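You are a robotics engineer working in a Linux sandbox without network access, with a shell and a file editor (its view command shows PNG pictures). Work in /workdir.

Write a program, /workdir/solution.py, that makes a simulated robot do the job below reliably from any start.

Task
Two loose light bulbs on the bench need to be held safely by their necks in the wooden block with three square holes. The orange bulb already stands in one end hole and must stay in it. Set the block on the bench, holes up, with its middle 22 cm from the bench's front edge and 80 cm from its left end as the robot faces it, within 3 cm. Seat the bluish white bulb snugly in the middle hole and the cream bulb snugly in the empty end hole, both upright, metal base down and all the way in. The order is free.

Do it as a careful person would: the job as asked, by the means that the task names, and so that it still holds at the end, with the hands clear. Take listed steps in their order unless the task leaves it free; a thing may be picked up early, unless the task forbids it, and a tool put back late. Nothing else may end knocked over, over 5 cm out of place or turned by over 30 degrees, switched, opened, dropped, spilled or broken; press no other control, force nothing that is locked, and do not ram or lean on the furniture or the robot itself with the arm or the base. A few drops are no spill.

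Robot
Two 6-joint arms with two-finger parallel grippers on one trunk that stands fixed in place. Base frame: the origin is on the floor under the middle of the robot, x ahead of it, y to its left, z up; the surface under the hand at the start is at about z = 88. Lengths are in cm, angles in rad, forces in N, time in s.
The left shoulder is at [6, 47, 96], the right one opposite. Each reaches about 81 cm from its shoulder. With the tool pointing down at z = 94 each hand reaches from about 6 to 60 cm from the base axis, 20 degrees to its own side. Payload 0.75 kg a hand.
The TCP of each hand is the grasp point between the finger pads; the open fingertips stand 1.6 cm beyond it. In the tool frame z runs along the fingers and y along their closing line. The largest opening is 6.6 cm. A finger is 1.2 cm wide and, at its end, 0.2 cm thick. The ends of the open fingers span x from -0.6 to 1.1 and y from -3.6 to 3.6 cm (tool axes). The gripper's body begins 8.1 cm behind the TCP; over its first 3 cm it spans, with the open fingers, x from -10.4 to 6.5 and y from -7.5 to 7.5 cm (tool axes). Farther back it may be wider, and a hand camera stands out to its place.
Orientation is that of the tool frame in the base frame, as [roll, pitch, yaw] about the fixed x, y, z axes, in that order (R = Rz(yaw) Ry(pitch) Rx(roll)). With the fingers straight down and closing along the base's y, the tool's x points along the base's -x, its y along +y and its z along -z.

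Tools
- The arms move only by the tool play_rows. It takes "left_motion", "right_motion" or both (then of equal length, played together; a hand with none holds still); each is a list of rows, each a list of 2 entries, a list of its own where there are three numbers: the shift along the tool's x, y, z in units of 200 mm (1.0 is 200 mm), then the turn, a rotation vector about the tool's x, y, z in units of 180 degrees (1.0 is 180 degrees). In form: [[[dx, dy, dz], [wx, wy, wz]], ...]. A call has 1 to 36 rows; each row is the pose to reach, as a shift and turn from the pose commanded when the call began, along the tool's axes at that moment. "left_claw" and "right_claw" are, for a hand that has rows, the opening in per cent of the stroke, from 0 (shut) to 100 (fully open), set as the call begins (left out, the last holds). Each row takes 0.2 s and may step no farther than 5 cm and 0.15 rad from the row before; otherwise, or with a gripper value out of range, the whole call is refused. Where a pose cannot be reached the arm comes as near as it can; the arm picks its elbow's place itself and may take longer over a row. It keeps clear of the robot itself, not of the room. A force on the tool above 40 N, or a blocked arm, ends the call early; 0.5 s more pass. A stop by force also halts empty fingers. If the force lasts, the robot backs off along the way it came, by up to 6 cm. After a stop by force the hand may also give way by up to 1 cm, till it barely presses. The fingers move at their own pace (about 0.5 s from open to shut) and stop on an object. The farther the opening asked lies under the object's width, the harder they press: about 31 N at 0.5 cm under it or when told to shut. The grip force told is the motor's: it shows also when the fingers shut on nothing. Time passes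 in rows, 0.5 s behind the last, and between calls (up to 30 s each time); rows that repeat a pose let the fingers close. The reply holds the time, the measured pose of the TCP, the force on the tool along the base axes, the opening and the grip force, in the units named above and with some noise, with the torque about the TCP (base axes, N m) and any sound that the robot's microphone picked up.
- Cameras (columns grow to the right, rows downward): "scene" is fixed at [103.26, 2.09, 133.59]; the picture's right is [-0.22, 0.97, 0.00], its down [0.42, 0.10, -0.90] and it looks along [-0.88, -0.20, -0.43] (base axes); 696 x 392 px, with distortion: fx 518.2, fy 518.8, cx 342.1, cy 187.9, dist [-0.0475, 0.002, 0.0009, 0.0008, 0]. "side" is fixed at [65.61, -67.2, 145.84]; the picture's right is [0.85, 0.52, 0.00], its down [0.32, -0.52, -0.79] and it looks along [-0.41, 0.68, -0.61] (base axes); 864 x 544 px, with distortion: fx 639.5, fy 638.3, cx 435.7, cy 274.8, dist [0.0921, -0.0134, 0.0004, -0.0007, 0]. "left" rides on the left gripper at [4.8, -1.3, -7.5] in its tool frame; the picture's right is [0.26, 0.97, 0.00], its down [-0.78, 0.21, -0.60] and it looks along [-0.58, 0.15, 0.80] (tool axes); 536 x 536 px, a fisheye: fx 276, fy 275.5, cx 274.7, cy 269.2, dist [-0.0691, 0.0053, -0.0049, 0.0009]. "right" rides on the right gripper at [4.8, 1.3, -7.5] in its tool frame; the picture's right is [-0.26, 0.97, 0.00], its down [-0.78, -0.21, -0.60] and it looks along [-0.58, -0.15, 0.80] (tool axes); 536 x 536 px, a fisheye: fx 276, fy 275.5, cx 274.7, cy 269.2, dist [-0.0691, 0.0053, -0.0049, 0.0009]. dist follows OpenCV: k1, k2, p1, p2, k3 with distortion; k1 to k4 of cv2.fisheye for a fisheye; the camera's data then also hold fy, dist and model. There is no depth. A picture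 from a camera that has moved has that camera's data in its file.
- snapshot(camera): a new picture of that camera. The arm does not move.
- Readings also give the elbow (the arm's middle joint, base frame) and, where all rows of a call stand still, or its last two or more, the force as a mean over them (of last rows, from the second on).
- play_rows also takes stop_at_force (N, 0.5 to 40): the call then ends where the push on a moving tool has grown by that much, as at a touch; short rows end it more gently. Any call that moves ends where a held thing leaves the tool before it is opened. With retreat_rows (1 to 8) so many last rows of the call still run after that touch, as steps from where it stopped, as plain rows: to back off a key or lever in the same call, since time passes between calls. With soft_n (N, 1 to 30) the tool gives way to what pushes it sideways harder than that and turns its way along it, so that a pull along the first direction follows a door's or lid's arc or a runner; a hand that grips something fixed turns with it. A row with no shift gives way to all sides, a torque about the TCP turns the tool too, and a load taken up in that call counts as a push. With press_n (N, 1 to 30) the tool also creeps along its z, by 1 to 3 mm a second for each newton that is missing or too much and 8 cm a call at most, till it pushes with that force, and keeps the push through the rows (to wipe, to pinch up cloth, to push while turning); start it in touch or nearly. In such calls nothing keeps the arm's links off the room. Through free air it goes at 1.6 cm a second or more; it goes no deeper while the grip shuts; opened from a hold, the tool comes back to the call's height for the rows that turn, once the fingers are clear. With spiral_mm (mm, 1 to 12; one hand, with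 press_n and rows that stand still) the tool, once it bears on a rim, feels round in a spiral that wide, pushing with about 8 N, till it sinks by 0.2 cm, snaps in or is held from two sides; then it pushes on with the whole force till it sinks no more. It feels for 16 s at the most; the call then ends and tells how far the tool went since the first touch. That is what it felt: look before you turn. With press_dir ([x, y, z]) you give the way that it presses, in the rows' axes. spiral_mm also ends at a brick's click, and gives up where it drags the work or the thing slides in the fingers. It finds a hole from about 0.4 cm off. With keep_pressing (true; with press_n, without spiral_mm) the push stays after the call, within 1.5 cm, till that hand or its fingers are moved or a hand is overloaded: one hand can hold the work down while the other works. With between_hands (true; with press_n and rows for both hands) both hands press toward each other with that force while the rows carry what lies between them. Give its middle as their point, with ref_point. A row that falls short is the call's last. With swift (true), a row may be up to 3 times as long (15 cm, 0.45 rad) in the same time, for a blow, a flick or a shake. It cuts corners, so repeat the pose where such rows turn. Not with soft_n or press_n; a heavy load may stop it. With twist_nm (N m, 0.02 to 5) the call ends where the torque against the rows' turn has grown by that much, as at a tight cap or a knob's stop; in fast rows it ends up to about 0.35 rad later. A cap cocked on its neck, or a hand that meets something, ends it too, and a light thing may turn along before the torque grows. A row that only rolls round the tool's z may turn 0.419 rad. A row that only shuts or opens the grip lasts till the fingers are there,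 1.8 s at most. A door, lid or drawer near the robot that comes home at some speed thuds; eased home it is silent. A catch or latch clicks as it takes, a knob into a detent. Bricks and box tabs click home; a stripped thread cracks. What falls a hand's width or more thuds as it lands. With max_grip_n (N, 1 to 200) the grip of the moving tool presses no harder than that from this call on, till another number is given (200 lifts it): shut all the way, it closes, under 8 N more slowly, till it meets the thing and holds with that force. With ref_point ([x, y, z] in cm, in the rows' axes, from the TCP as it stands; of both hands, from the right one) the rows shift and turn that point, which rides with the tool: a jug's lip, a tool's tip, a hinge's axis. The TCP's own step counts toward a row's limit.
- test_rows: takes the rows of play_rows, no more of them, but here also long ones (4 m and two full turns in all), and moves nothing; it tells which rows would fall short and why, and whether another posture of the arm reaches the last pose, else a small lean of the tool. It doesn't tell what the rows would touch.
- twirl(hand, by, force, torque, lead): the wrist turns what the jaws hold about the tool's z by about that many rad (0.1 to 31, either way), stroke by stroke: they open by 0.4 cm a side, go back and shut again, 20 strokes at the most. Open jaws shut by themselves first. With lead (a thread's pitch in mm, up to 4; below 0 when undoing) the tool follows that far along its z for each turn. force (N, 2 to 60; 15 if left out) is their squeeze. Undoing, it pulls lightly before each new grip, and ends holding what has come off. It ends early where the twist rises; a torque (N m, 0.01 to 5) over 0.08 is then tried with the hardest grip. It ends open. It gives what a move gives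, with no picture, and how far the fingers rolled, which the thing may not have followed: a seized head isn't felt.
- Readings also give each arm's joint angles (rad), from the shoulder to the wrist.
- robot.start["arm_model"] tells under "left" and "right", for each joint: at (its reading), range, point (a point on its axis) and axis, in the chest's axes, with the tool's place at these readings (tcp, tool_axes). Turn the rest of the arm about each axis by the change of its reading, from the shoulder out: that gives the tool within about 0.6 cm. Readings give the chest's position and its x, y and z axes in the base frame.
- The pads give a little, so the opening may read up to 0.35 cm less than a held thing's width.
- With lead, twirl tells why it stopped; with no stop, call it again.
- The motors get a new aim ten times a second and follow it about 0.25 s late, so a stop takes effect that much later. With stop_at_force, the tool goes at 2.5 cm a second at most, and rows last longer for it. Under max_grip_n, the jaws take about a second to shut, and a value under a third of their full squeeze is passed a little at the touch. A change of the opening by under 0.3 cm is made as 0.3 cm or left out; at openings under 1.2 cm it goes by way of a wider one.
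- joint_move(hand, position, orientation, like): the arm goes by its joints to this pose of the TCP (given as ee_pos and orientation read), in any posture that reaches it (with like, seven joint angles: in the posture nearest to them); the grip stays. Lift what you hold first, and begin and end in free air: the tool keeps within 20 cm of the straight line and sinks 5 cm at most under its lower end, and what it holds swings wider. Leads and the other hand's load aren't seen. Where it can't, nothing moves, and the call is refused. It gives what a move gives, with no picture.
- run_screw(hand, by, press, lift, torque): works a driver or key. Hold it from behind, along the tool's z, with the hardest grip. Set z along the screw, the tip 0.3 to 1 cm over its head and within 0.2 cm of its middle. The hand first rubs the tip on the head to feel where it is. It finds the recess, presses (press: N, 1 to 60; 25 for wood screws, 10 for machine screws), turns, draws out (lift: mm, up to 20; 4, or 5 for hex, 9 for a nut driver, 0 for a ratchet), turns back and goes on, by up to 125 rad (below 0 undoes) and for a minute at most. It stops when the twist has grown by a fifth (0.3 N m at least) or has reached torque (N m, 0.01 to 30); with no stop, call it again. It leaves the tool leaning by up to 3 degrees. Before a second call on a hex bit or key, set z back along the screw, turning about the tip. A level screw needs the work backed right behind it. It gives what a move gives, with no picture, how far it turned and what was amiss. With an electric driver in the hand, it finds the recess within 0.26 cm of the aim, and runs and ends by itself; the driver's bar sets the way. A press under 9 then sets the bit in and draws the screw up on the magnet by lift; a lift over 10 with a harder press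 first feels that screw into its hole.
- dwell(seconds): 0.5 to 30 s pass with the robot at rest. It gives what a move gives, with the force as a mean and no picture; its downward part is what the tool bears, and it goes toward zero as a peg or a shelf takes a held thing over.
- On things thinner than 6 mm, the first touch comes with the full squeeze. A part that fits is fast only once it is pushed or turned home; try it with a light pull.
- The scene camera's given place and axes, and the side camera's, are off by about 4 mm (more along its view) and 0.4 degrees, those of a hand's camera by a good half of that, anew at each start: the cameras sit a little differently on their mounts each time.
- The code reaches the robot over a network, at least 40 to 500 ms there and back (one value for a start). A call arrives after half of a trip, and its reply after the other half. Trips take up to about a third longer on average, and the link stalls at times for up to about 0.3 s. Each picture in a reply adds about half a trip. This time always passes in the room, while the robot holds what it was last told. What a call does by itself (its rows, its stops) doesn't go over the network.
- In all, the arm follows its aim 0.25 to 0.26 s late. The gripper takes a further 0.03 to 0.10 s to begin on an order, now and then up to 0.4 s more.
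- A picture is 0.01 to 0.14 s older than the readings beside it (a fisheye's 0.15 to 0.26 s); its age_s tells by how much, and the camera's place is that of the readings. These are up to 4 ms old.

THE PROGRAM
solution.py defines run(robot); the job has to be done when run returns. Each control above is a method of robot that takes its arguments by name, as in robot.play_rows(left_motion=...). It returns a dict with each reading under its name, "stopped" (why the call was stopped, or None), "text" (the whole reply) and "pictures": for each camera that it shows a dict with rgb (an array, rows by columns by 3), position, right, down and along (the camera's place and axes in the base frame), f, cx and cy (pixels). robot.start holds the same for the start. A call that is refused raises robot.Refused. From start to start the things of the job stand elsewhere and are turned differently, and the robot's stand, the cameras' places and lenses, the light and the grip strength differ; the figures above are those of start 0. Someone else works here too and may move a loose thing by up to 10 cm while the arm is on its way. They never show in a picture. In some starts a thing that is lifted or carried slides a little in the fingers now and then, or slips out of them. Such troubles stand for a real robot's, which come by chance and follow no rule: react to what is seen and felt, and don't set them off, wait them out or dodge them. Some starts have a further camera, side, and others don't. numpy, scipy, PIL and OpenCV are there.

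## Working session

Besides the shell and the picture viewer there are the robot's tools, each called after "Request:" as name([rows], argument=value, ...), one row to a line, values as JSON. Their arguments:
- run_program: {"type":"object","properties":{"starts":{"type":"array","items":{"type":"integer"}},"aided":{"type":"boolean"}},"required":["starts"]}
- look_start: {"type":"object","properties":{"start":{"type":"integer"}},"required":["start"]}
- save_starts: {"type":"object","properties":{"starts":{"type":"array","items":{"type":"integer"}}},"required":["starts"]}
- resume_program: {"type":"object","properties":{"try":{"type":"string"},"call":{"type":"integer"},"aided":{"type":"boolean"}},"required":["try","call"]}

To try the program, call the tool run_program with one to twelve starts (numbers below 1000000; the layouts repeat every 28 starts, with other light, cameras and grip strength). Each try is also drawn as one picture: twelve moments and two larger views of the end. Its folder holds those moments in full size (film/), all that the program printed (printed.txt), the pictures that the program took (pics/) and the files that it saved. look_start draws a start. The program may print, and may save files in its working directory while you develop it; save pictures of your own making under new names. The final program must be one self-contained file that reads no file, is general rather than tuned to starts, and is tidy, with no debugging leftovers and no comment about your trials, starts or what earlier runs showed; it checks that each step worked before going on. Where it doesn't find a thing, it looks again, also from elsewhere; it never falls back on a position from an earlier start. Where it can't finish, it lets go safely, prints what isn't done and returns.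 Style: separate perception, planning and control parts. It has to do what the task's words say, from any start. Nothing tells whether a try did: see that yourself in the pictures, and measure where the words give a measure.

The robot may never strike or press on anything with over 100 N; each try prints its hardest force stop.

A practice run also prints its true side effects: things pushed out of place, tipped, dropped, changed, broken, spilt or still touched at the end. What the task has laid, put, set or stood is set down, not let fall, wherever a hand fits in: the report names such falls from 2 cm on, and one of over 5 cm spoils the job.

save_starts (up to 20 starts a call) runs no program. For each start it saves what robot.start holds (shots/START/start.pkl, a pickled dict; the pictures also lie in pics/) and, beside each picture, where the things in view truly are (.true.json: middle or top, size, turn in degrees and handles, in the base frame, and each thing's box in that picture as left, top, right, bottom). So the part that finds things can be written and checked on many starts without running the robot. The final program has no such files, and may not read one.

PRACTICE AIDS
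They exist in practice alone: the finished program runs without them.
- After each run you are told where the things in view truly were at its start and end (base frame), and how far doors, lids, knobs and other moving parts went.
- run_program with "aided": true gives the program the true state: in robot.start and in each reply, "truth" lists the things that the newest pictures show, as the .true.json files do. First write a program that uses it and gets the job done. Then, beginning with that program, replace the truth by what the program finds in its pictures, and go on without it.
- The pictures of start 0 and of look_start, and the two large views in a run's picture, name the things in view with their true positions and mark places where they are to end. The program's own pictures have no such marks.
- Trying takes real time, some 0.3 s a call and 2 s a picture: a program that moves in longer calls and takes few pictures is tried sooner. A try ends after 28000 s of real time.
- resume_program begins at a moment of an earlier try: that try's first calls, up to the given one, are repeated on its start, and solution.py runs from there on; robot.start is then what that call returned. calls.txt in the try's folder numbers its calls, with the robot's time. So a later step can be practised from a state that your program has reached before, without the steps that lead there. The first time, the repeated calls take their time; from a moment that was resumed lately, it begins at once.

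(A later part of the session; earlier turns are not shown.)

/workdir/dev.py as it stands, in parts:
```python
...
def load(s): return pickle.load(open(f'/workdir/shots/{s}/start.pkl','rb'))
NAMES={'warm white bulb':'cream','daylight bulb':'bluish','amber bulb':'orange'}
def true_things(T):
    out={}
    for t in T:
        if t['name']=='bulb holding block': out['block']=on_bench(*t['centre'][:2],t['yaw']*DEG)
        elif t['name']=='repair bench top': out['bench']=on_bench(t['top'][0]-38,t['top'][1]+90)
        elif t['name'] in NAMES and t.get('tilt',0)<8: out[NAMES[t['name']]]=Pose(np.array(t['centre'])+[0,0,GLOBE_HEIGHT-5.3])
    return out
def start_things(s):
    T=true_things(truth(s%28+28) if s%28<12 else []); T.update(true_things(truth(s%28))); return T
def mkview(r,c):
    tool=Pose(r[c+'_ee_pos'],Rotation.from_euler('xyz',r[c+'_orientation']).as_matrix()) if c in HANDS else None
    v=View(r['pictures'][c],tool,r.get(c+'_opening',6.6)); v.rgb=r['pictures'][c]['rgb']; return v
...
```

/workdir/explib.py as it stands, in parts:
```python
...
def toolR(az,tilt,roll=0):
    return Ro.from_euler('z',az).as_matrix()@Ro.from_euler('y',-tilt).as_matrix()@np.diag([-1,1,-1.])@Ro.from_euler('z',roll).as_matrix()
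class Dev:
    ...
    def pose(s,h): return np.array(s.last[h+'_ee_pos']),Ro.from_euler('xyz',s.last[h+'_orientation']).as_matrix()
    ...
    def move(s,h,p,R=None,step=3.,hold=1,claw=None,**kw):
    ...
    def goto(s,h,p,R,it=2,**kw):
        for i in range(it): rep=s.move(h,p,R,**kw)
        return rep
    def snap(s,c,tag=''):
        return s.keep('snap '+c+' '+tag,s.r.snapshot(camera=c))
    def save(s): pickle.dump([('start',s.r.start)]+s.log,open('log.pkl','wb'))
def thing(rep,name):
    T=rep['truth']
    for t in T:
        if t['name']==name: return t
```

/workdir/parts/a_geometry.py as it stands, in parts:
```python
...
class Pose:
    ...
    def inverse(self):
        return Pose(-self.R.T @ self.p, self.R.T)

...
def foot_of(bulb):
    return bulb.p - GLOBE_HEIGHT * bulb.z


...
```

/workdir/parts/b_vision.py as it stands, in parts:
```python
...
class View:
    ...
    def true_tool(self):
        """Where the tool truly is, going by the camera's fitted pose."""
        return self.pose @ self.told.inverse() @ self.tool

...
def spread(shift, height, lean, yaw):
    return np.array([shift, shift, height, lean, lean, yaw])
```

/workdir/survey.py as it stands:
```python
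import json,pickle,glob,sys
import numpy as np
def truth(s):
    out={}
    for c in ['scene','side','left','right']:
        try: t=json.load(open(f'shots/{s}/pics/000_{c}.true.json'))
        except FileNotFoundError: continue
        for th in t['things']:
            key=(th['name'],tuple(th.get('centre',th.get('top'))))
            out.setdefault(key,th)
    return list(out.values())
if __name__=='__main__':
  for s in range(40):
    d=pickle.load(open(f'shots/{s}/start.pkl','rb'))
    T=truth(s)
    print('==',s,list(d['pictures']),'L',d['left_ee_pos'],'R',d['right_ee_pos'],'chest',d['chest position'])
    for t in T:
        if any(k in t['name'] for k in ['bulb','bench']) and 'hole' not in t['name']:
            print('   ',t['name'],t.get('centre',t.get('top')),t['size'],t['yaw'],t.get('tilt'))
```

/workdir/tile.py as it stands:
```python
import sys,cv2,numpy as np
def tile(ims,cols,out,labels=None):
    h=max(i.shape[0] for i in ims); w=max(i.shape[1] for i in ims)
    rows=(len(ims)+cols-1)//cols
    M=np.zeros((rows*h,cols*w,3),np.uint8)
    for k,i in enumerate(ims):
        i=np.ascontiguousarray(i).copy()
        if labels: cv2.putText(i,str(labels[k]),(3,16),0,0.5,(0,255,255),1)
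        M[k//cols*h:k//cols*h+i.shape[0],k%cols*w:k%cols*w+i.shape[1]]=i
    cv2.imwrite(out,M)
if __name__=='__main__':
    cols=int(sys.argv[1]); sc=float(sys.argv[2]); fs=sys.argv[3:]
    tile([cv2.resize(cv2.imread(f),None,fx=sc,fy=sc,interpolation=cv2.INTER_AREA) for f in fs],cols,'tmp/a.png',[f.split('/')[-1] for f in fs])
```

View /workdir/tmp/a.png

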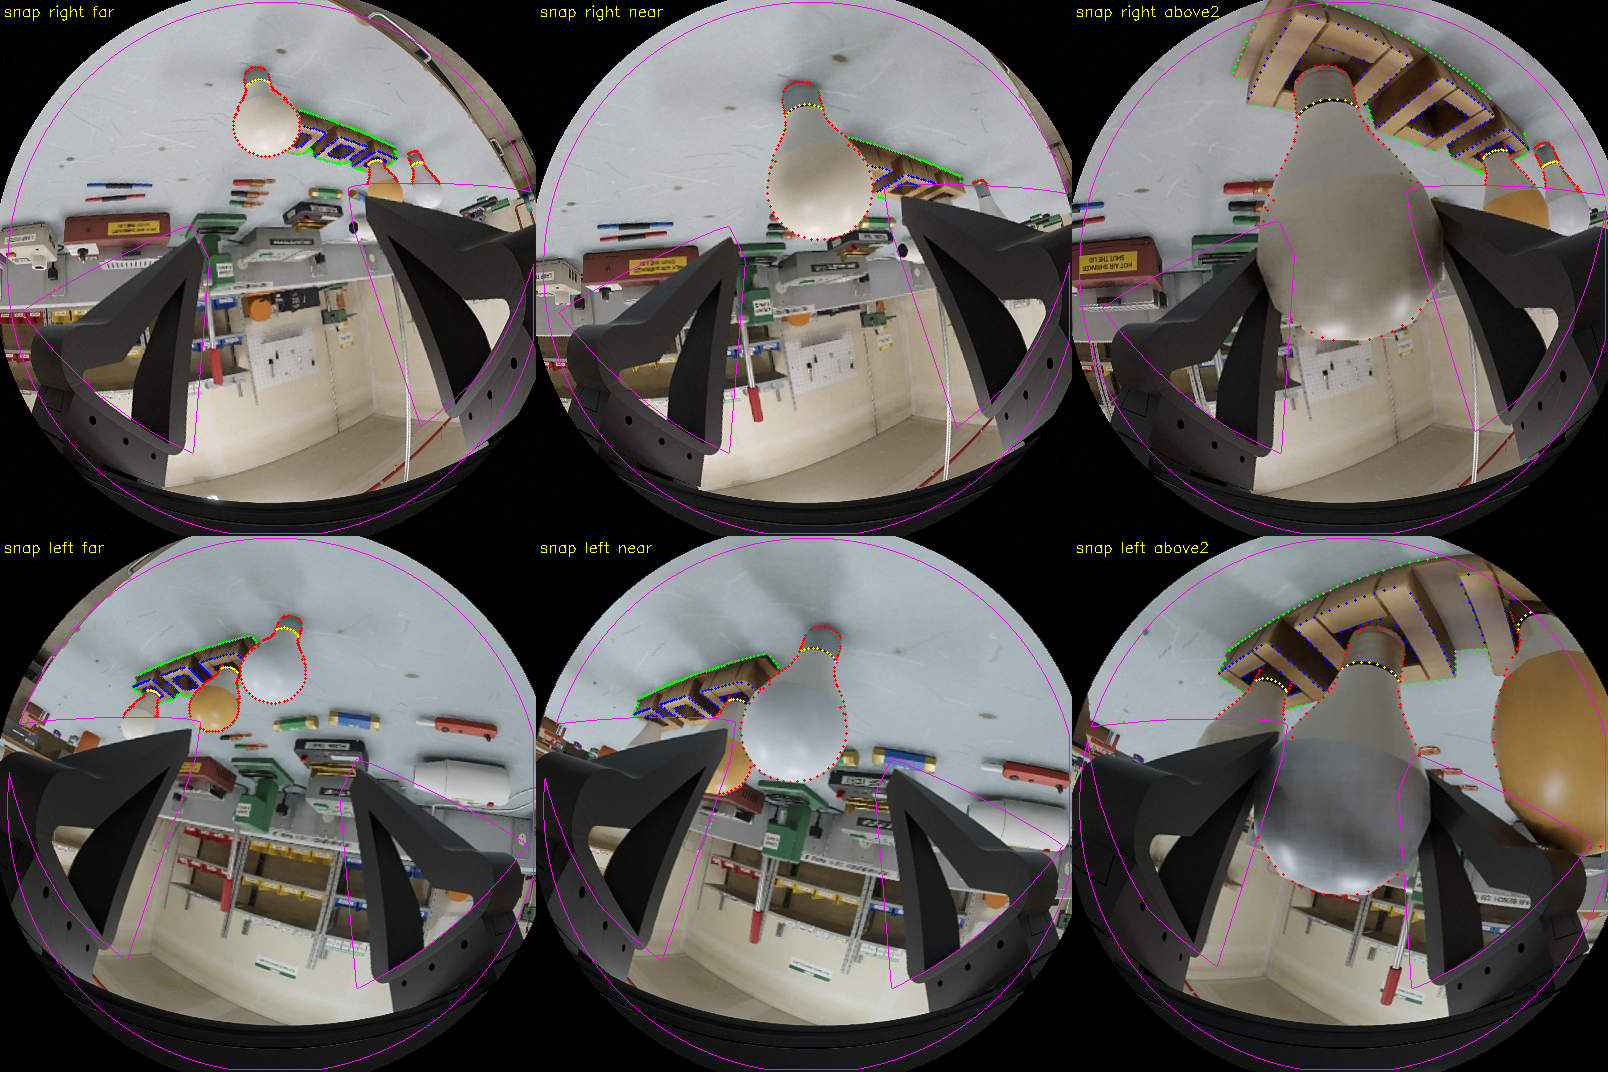

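```bash
cd /workdir; cat > t2.py <<'E'
from dev import *
for s in (4,20,23,1):
  L=pickle.load(open(f'runs/008_start{s}/log.pkl','rb')); T0=start_things(s); err={}
  for tag,r in L:
    if not tag.startswith('snap') or 'scene' in tag or 'corner' in tag: continue
    c=tag.split()[1]; v=mkview(r,c); T={**T0,**true_things(r['truth'])}; T.pop('bench',0)
    if c in err: v.pose=v.told@err[c]
    sp={'camera':spread(1,1,3*DEG,3*DEG),**{n:spread(.05,.05,.001,.001) for n in T}}
    held={'right':'cream','left':'bluish'}[c]; ish=tag.split()[2] in('held','above','above2')
    if ish: sp[held]=spread(1,1,4*DEG,.001)
    F=fit(v,T,sp,(24,20,16,12,8,6,4,3,3) if c not in err else (10,8,6,4,3,3))
    err[c]=v.told.inverse()@v.pose
    if ish:
        b=v.true_tool().inverse()@F[held]; mid=F[held].p-F[held].z*(GLOBE_HEIGHT-5.3)
        tt=[t for t in r['truth'] if NAMES.get(t['name'])==held][0]
        print(s,tag[5:].ljust(13),'in tool',b.p.round(2),'foot',foot_of(b).round(2),'lean',round(F[held].lean/DEG,1),tt['tilt'],'mid err',(mid-tt['centre']).round(2))
E
python3 t2.py
cat explib.py > solution.py; cat >> solution.py <<'E'
def show(D,tag,h='right'):
    o=' '.join(f"{t['name'][:5]} {t['centre']} y{t['yaw']} t{t.get('tilt')}" for t in D.last['truth'] if t['name'] in('amber bulb','bulb holding block'))
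    print(tag,o,D.pose(h)[0],D.last[h+'_force'],D.last[h+'_opening'],D.last[h+'_joint angles'][3],D.last['stopped'])
def run(robot):
    D=Dev(robot); h='right'
    blk=np.array(thing(robot.start,'bulb holding block')['centre']); bench=np.array(thing(robot.start,'repair bench top')['top']); goal=bench+[-16,10,0]
    for k in('left','right'):
        p,R=D.pose(k); D.move(k,p+[0,0,5],R)
    for i,(p,az,t) in enumerate([([22,62,116],0.8,0),([bench[0]-40,bench[1]+84,108],0.9,0),([bench[0]-40,bench[1]+84,99],0.9,0)]):
        D.goto('left',p,toolR(az,t),it=1); D.snap('left','corner')
    R=toolR(np.pi/2,np.radians(40)) if blk[0]>52 else toolR(0,np.radians(35))
    g=np.array([blk[0],blk[1]-8,90.3])
    D.goto(h,g+[0,0,16]-R[:,2]*5,R,it=1); D.snap(h,'bfar')
    D.goto(h,g-R[:,2]*6,R); D.snap(h,'bnear'); show(D,'near')
    D.goto(h,g,R,step=1); D.snap(h,'baround'); show(D,'around')
    D.move(h,D.pose(h)[0],claw=0,hold=6,max_grip_n=25); show(D,'shut')
    D.snap(h,'bheld')
    p=D.pose(h)[0]
    D.goto(h,p+[goal[0]-blk[0],0,0.1],R,step=1,it=1); show(D,'x')
    D.goto(h,p+[goal[0]-blk[0],goal[1]-blk[1],0.1],R,step=1,it=1); show(D,'y'); D.snap(h,'bmoved')
    D.move(h,D.pose(h)[0],claw=100,hold=4); show(D,'open')
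    D.move(h,D.pose(h)[0]-R[:,2]*7,R,step=1.5); show(D,'out'); D.snap(h,'bout')
    D.save()
E
```

```text
4 right held    in tool [ 0.09 -0.12 -0.17] foot [ 5.62 -0.14  5.4 ] lean 1.1 1 mid err [-0.18 -0.05  0.31]
4 right above   in tool [ 0.02 -0.13  0.08] foot [ 5.71 -0.12  5.48] lean 1.7 1 mid err [ 0.08 -0.02  0.11]
4 right above2  in tool [ 0.04 -0.09 -0.1 ] foot [ 5.69 -0.1   5.34] lean 1.5 1 mid err [-0.02 -0.01  0.28]
4 left held     in tool [-0.58 -0.02 -0.4 ] foot [4.78 0.41 5.32] lean 2.0 1 mid err [-0.16  0.39  0.54]
4 left above    in tool [-0.65  0.03  0.43] foot [4.92 0.41 5.95] lean 2.2 1 mid err [ 0.31 -0.2  -0.32]
4 left above2   in tool [-0.62 -0.07 -0.39] foot [4.85 0.33 5.23] lean 1.8 1 mid err [-0.08  0.13  0.23]
20 right held    in tool [ 0.19  0.27 -0.19] foot [5.8  0.45 5.3 ] lean 1.0 0 mid err [-0.26 -0.24  0.56]
20 right above   in tool [0.24 0.22 0.34] foot [5.97 0.44 5.7 ] lean 1.2 0 mid err [ 0.23  0.15 -0.11]
20 right above2  in tool [ 0.26  0.18 -0.2 ] foot [5.87 0.38 5.28] lean 0.2 0 mid err [-0.09 -0.03  0.18]
20 left held     in tool [-0.8  -0.03 -0.19] foot [4.66 0.22 5.45] lean 2.3 2 mid err [-0.15  0.19  0.45]
20 left above    in tool [-0.72  0.03 -0.17] foot [4.74 0.24 5.46] lean 2.4 2 mid err [-0.03  0.11  0.2 ]
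20 left above2   in tool [-0.77 -0.01 -0.21] foot [4.68 0.22 5.43] lean 2.8 2 mid err [-0.05  0.11  0.22]
23 right held    in tool [ 0.37  0.23 -0.46] foot [6.01 0.09 5.  ] lean 1.0 1 mid err [ 0.01 -0.02  0.02]
23 right above   in tool [ 0.43  0.23 -0.48] foot [6.06 0.1  4.98] lean 0.6 0 mid err [-0.02 -0.04  0.19]
23 right above2  in tool [ 0.44  0.23 -0.41] foot [6.08 0.1  5.04] lean 0.9 1 mid err [-0.02 -0.08  0.26]
23 left held     in tool [-0.1   0.08 -0.03] foot [ 5.41 -0.04  5.56] lean 1.8 1 mid err [-0.3   0.41  0.59]
23 left above    in tool [-0.06  0.13  0.89] foot [5.57 0.   6.37] lean 2.4 1 mid err [ 0.32 -0.24 -0.41]
23 left above2   in tool [-0.12  0.02  0.07] foot [ 5.44 -0.07  5.61] lean 1.2 1 mid err [0.01 0.12 0.03]
1 right held    in tool [-0.34 -0.04 -0.47] foot [5.21 0.3  5.06] lean 1.7 2 mid err [ 0.06 -0.01 -0.02]
1 right above   in tool [-0.3  -0.1  -0.47] foot [5.24 0.26 5.09] lean 1.8 2 mid err [-0.08 -0.06  0.18]
1 right above2  in tool [-0.3  -0.06 -0.44] foot [5.23 0.31 5.11] lean 1.8 2 mid err [-0.08 -0.11  0.22]
1 left held     in tool [ 0.25 -0.01 -0.12] foot [ 5.84 -0.26  5.38] lean 0.8 1 mid err [-0.19  0.35  0.45]
1 left above    in tool [0.31 0.03 0.7 ] foot [ 6.02 -0.29  6.06] lean 1.1 1 mid err [ 0.26 -0.21 -0.39]
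1 left above2   in tool [ 0.29 -0.07 -0.11] foot [ 5.9  -0.34  5.37] lean 0.7 1 mid err [-0.14  0.11  0.11]
```

Request:
run_program(starts=[2,3], aided=true)

```text
start 2: the program ran to its end; ended at 39 s after 24 calls; force stops 0; side effects: none; picture: runs/009_start2/film.png
truly, at the start (base frame, cm): bulb holding block middle [57.5, -14.2, 89.4], turned 90.0 degrees; repair bench top top [68.0, -10.0, 88.0], turned -90.0 degrees; daylight bulb middle [45.9, 3.5, 93.3], turned -44.0 degrees; middle bulb block hole top [57.5, -14.2, 88.5], turned 90.0 degrees; warm white bulb middle [43.2, -31.7, 93.3], turned 21.0 degrees; right bulb block hole top [57.5, -22.2, 88.5], turned 90.0 degrees; amber bulb middle [57.5, -6.2, 93.8], turned 90.0 degrees; battery drawer middle [46.9, -10.0, 75.7], slid to 0.0 (shut 0.0, open 36.0); cartridge fuse middle [66.7, 5.0, 89.0], turned 78.0 degrees; cable lug middle [67.7, -21.4, 88.6], turned 99.0 degrees; cartridge fuse middle [67.7, -5.0, 89.0], turned 98.0 degrees; sleeved wire splice middle [67.5, -42.0, 88.3], turned 85.0 degrees
truly, at the end (base frame, cm): bulb holding block middle [51.0, -0.2, 89.4], turned 91.0 degrees; repair bench top top [68.0, -10.0, 88.0], turned -90.0 degrees; daylight bulb middle [45.9, 3.5, 93.3], turned -44.0 degrees; middle bulb block hole top [51.0, -0.2, 88.5], turned 91.0 degrees; warm white bulb middle [43.2, -31.7, 93.3], turned 22.0 degrees; right bulb block hole top [51.1, -8.2, 88.5], turned 91.0 degrees; sponge middle [41.0, 74.5, 89.6]; cartridge fuse middle [67.7, -5.0, 89.0], turned 98.0 degrees; cable lug middle [67.7, -21.4, 88.6], turned 99.0 degrees; amber bulb middle [51.0, 7.8, 93.8], turned 91.0 degrees; cable lug middle [72.2, -20.2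, 88.6], turned 92.0 degrees; cartridge fuse middle [66.7, 5.0, 89.0], turned 78.0 degrees; remote battery bay spring contact middle [46.6, 63.0, 90.8], slid to -0.0 (shut 0.0, open 0.8); fuse tester switch middle [75.2, -5.5, 91.5], turned to -20.0 degrees (shut -20.0, open 20.0); guest room remote middle [49.0, 63.0, 89.2], turned -90.0 degrees; cable lug middle [76.7, -19.0, 88.6], turned 85.0 degrees
truly, parts that move: battery drawer slides from 0 (shut) to 360 (open) mm: 0 at the start, 0 to 0 on the way, 0 at the end; guest room remote power key slides from 0 (shut) to 3 (open) mm: -0 at the start, -0 to -0 on the way, -0 at the end; remote battery bay spring contact slides from 0 (shut) to 8 (open) mm: -0 at the start, -0 to -0 on the way, -0 at the end; hand tool drawer slides from 0 (shut) to 360 (open) mm: 0 at the start, 0 to 0 on the way, 0 at the end; fuse tester switch turns from -20 (shut) to 20 (open) degrees: -20 at the start, -20 to -20 on the way, -20 at the end
near bulb  [57.5, -14.2, 89.4] y90.0 t0 amber [57.5, -6.2, 93.8] y90.0 t0 [ 57.52 -26.01  94.11] [17.9, 3.2, 1.1] 6.6 1.129 None
around bulb  [57.5, -14.2, 89.4] y90.0 t0 amber [57.5, -6.2, 93.8] y90.0 t0 [ 57.37 -22.1   89.95] [-18.1, -4.4, 0.1] 6.6 1.161 None
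shut bulb  [57.4, -14.2, 89.4] y90.0 t0 amber [57.4, -6.2, 93.8] y90.0 t0 [ 57.41 -22.08  89.97] [-17.4, -4.3, 1.0] 5.99 1.155 None
x bulb  [52.5, -14.2, 89.4] y89.0 t0 amber [52.7, -6.2, 93.8] y89.0 t0 [ 52.39 -22.17  89.92] [20.4, 3.1, 4.7] 5.99 1.48 None
y bulb  [51.0, -0.2, 89.4] y91.0 t0 amber [50.9, 7.8, 93.8] y90.0 t0 [51.2  -8.12 89.93] [-17.7, -11.9, 1.2] 5.99 1.192 None
open bulb  [51.0, -0.2, 89.4] y91.0 t0 amber [51.0, 7.8, 93.8] y91.0 t0 [51.21 -8.12 89.94] [-3.6, -1.8, -0.4] 6.6 1.19 None
out bulb  [51.0, -0.2, 89.4] y91.0 t0 amber [51.0, 7.8, 93.8] y91.0 t0 [ 51.16 -12.09  93.5 ] [17.7, 10.4, -3.0] 6.6 1.248 None

start 3: the program ran to its end; ended at 34 s after 24 calls; force stops 1, the hardest at 40 N; side effects: none; picture: runs/009_start3/film.png
truly, at the start (base frame, cm): bulb holding block middle [50.5, -16.3, 89.4], turned 90.0 degrees; repair bench top top [63.0, -5.0, 88.0], turned -90.0 degrees; daylight bulb middle [35.4, 26.3, 93.3], turned 119.0 degrees; middle bulb block hole top [50.5, -16.3, 88.5], turned 90.0 degrees; warm white bulb middle [31.9, -19.5, 93.3], turned 49.0 degrees; right bulb block hole top [50.5, -24.3, 88.5], turned 90.0 degrees; amber bulb middle [50.5, -8.3, 93.8], turned 90.0 degrees; battery drawer middle [41.9, -5.0, 75.7], slid to 0.0 (shut 0.0, open 36.0); cartridge fuse middle [62.5, 10.0, 89.0], turned 78.0 degrees; cable lug middle [63.5, -16.4, 88.6], turned 99.0 degrees; cartridge fuse middle [63.5, 0.0, 89.0], turned 98.0 degrees; voltage test pen middle [62.0, 26.3, 88.8], turned -90.0 degrees; sleeved wire splice middle [62.5, -37.0, 88.3], turned 85.0 degrees; cable lug middle [68.0, -15.2, 88.6], turned 92.0 degrees
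truly, at the end (base frame, cm): bulb holding block middle [50.6, -16.9, 89.4], turned 91.0 degrees; repair bench top top [63.0, -5.0, 88.0], turned -90.0 degrees; daylight bulb middle [35.4, 26.3, 93.3], turned 119.0 degrees; middle bulb block hole top [50.6, -16.9, 88.5], turned 91.0 degrees; warm white bulb middle [31.9, -19.5, 93.3], turned 49.0 degrees; right bulb block hole top [50.7, -24.9, 88.5], turned 91.0 degrees; amber bulb middle [50.5, -8.8, 93.8], turned 91.0 degrees; sponge middle [36.0, 79.5, 89.6]; cartridge fuse middle [63.5, 0.0, 89.0], turned 98.0 degrees; remote battery bay spring contact middle [41.6, 68.0, 90.8], slid to -0.0 (shut 0.0, open 0.8); cartridge fuse middle [62.5, 10.0, 89.0], turned 78.0 degrees; guest room remote middle [44.0, 68.0, 89.2], turned -90.0 degrees; cable lug middle [63.5, -16.4, 88.6], turned 99.0 degrees; penlight cell middle [40.0, 61.0, 88.6], turned 170.0 degrees; fuse tester switch middle [71.0, -0.5, 91.5], turned to -20.0 degrees (shut -20.0, open 20.0); remote tester middle [50.0, 79.0, 89.7], turned -90.0 degrees
truly, parts that move: battery drawer slides from 0 (shut) to 360 (open) mm: 0 at the start, 0 to 0 on the way, 0 at the end; remote tester switch turns from -20 (shut) to 20 (open) degrees: -20 at the start, -20 to -20 on the way, -20 at the end; remote battery bay spring contact slides from 0 (shut) to 8 (open) mm: -0 at the start, -0 to -0 on the way, -0 at the end; guest room remote power key slides from 0 (shut) to 3 (open) mm: -0 at the start, -0 to -0 on the way, -0 at the end; hand tool drawer slides from 0 (shut) to 360 (open) mm: 0 at the start, 0 to 0 on the way, 0 at the end; fuse tester switch turns from -20 (shut) to 20 (open) degrees: -20 at the start, -20 to -20 on the way, -20 at the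 end
near bulb  [50.5, -16.3, 89.4] y90.0 t0 amber [50.5, -8.3, 93.8] y90.0 t0 [ 47.2  -24.24  95.08] [2.1, -0.1, 4.4] 6.6 1.874 None
around bulb  [52.0, -15.8, 89.4] y97.0 t0 amber [51.0, -7.8, 93.8] y97.0 t0 [ 51.01 -24.1   92.4 ] [5.3, 3.4, 2.7] 6.6 1.822 None
shut bulb  [52.1, -16.5, 89.4] y97.0 t0 amber [51.0, -8.5, 93.8] y97.0 t0 [ 50.95 -23.97  92.46] [0.3, 1.7, 1.7] 0.0 1.82 None
x bulb  [50.6, -16.9, 89.4] y91.0 t0 amber [50.5, -8.8, 93.8] y91.0 t0 [ 47.76 -24.13  92.46] [12.6, 6.3, -0.5] 0.0 1.895 None
y bulb  [50.6, -16.9, 89.4] y91.0 t0 amber [50.5, -8.8, 93.8] y91.0 t0 [47.22 -2.85 92.91] [-12.8, -19.2, -2.2] 0.0 1.058 None
open bulb  [50.6, -16.9, 89.4] y91.0 t0 amber [50.5, -8.8, 93.8] y91.0 t0 [47.24 -2.8  92.88] [-6.9, -11.2, -0.1] 6.56 1.056 None
out bulb  [50.6, -16.9, 89.4] y91.0 t0 amber [50.5, -8.8, 93.8] y91.0 t0 [43.41 -2.63 96.77] [12.2, 19.8, 0.3] 6.56 1.086 None
```

```bash
cd /workdir && ls && cat parts/a_geometry.py
```

```text
calib0.py
common.py
dev.py
explib.py
geo1.py
geo2.py
geo3.py
mont.py
parts
pics
runs
shots
solution.py
start0
survey.py
t1.py
t2.py
tile.py
tmp
"""Seat two light bulbs in a wooden block and set the block at its place on the bench.

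The parts, in order: shapes, perception, planning, control, and the job itself.
Lengths are in cm, angles in rad, and places in the robot's base frame.
"""
import itertools
from dataclasses import dataclass, field, replace

import cv2
import numpy as np
from scipy import ndimage
from scipy.spatial.transform import Rotation

# ======================================================================================
# Shapes
# ======================================================================================

HANDS = ("left", "right")
UP = np.array([0.0, 0.0, 1.0])
DEG = np.pi / 180
BENCH_Z = 88.0
FULL_OPENING = 6.6

# The block's frame lies under its middle, x along its length towards the orange bulb.
BLOCK_LENGTH, BLOCK_WIDTH, BLOCK_HEIGHT, PLATE = 24.0, 6.0, 2.8, 0.5
COLLAR, HOLE = 5.9, 3.1
HOLE_OF = {"cream": -8.0, "bluish": 0.0, "orange": 8.0}

# A bulb's frame lies in the centre of its globe, z pointing away from the metal base.
GLOBE = 2.85
GLOBE_HEIGHT = 7.85
BASE_RADIUS, BASE_LENGTH = 1.24, 2.5
NECK = np.array([[2.6, 1.2], [3.7, 1.42], [4.6, 1.8], [5.6, 2.3], [6.3, 2.55]])  # height, radius
BULB_BALLS = np.array([[0.0, GLOBE], [-2.3, 2.05], [-3.7, 1.5], [-5.2, 1.24], [-6.7, 1.24]])
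LYING_HEIGHT, LYING_LEAN = 2.85, 78 * DEG


def unit(v):
    v = np.asarray(v, float)
    return v / np.maximum(np.linalg.norm(v, axis=-1, keepdims=True), 1e-12)


def norm(v):
    return np.linalg.norm(v, axis=-1)


def turn(rotvec):
    return Rotation.from_rotvec(rotvec).as_matrix()


def rotvec(matrix):
    return Rotation.from_matrix(matrix).as_rotvec()


def turn_onto(a, b):
    """The shortest turn that takes the direction a onto b."""
    axis = np.cross(a, b)
    return turn(unit(axis) * np.arctan2(norm(axis), np.dot(a, b)))


def level(azimuth):
    return np.array([np.cos(azimuth), np.sin(azimuth), 0.0])


def azimuth_of(v):
    return np.arctan2(v[1], v[0])


def wrapped(angle):
    return (angle + np.pi) % (2 * np.pi) - np.pi


class Pose:
    """A place p and an orientation R."""

    def __init__(self, p, R=None):
        self.p = np.array(p, float)
        self.R = np.eye(3) if R is None else np.array(R, float)

    def __matmul__(self, other):
        return Pose(self.place(other.p), self.R @ other.R)

    def __sub__(self, other):
        """The shift and the rotation vector that lead from other to self."""
        return np.concatenate([self.p - other.p, rotvec(self.R @ other.R.T)])

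    def __add__(self, step):
        return Pose(self.p + step[:3], turn(step[3:]) @ self.R)

    def inverse(self):
        return Pose(-self.R.T @ self.p, self.R.T)

    def place(self, points):
        return np.asarray(points, float) @ self.R.T + self.p

    def local(self, points):
        return (np.asarray(points, float) - self.p) @ self.R

    def shifted(self, shift):
        return Pose(self.p + shift, self.R)

    @property
    def z(self):
        return self.R[:, 2]

    @property
    def yaw(self):
        return azimuth_of(self.R[:, 0])

    @property
    def lean(self):
        return np.arccos(np.clip(self.R[2, 2], -1, 1))


def on_bench(x, y, yaw=0.0):
    return Pose([x, y, BENCH_Z], turn(UP * yaw))


def standing_bulb(x, y):
    return Pose([x, y, BENCH_Z + GLOBE_HEIGHT])


def lying_bulb(x, y, base_azimuth):
    axis = np.cos(LYING_LEAN) * UP - np.sin(LYING_LEAN) * level(base_azimuth)
    return Pose([x, y, BENCH_Z + LYING_HEIGHT], turn_onto(UP, axis))


def seated_bulb(block, name):
    return Pose(block.place([HOLE_OF[name], 0, PLATE + GLOBE_HEIGHT]))


def foot_of(bulb):
    return bulb.p - GLOBE_HEIGHT * bulb.z


def bulb_balls(bulb):
    """Balls that fill a bulb, as rows of x, y, z and radius."""
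    return np.column_stack([bulb.p + BULB_BALLS[:, :1] * bulb.z, BULB_BALLS[:, 1]])


def block_boxes():
    """The plate and the bars of the collars, each as its low and high corner."""
    outer, inner = COLLAR / 2, HOLE / 2
    boxes = [[[-BLOCK_LENGTH / 2, -BLOCK_WIDTH / 2, 0], [BLOCK_LENGTH / 2, BLOCK_WIDTH / 2, PLATE]]]
    for x, (a, b) in itertools.product(HOLE_OF.values(), [(-outer, -inner), (inner, outer)]):
        boxes.append([[x + a, -outer, PLATE], [x + b, outer, BLOCK_HEIGHT]])
        boxes.append([[x - inner, a, PLATE], [x + inner, b, BLOCK_HEIGHT]])
    return np.array(boxes, float)


def block_edges(spacing=0.45):
    """Points on the block's sharp edges, and the edges' directions there."""
    def square(x, half_x, half_y, z):
        return [np.array([x + a * half_x, b * half_y, z])
                for a, b in ((-1, -1), (1, -1), (1, 1), (-1, 1))]

    loops = [square(0, BLOCK_LENGTH / 2, BLOCK_WIDTH / 2, z) for z in (0, PLATE)]
    lines = []
    for x in HOLE_OF.values():
        loops += [square(x, side / 2, side / 2, BLOCK_HEIGHT) for side in (COLLAR, HOLE)]
        lines += [(top - (BLOCK_HEIGHT - PLATE) * UP, top) for top in loops[-2]]
    lines += [(loop[k - 1], loop[k]) for loop in loops for k in range(4)]
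    points, directions = [], []
    for a, b in lines:
        count = int(norm(b - a) / spacing)
        points += list(np.linspace(a, b, count + 1)[1:-1])
        directions += [unit(b - a)] * (count - 1)
    return np.array(points), np.array(directions)


BLOCK_BOXES = block_boxes()
BLOCK_EDGES = block_edges()
```

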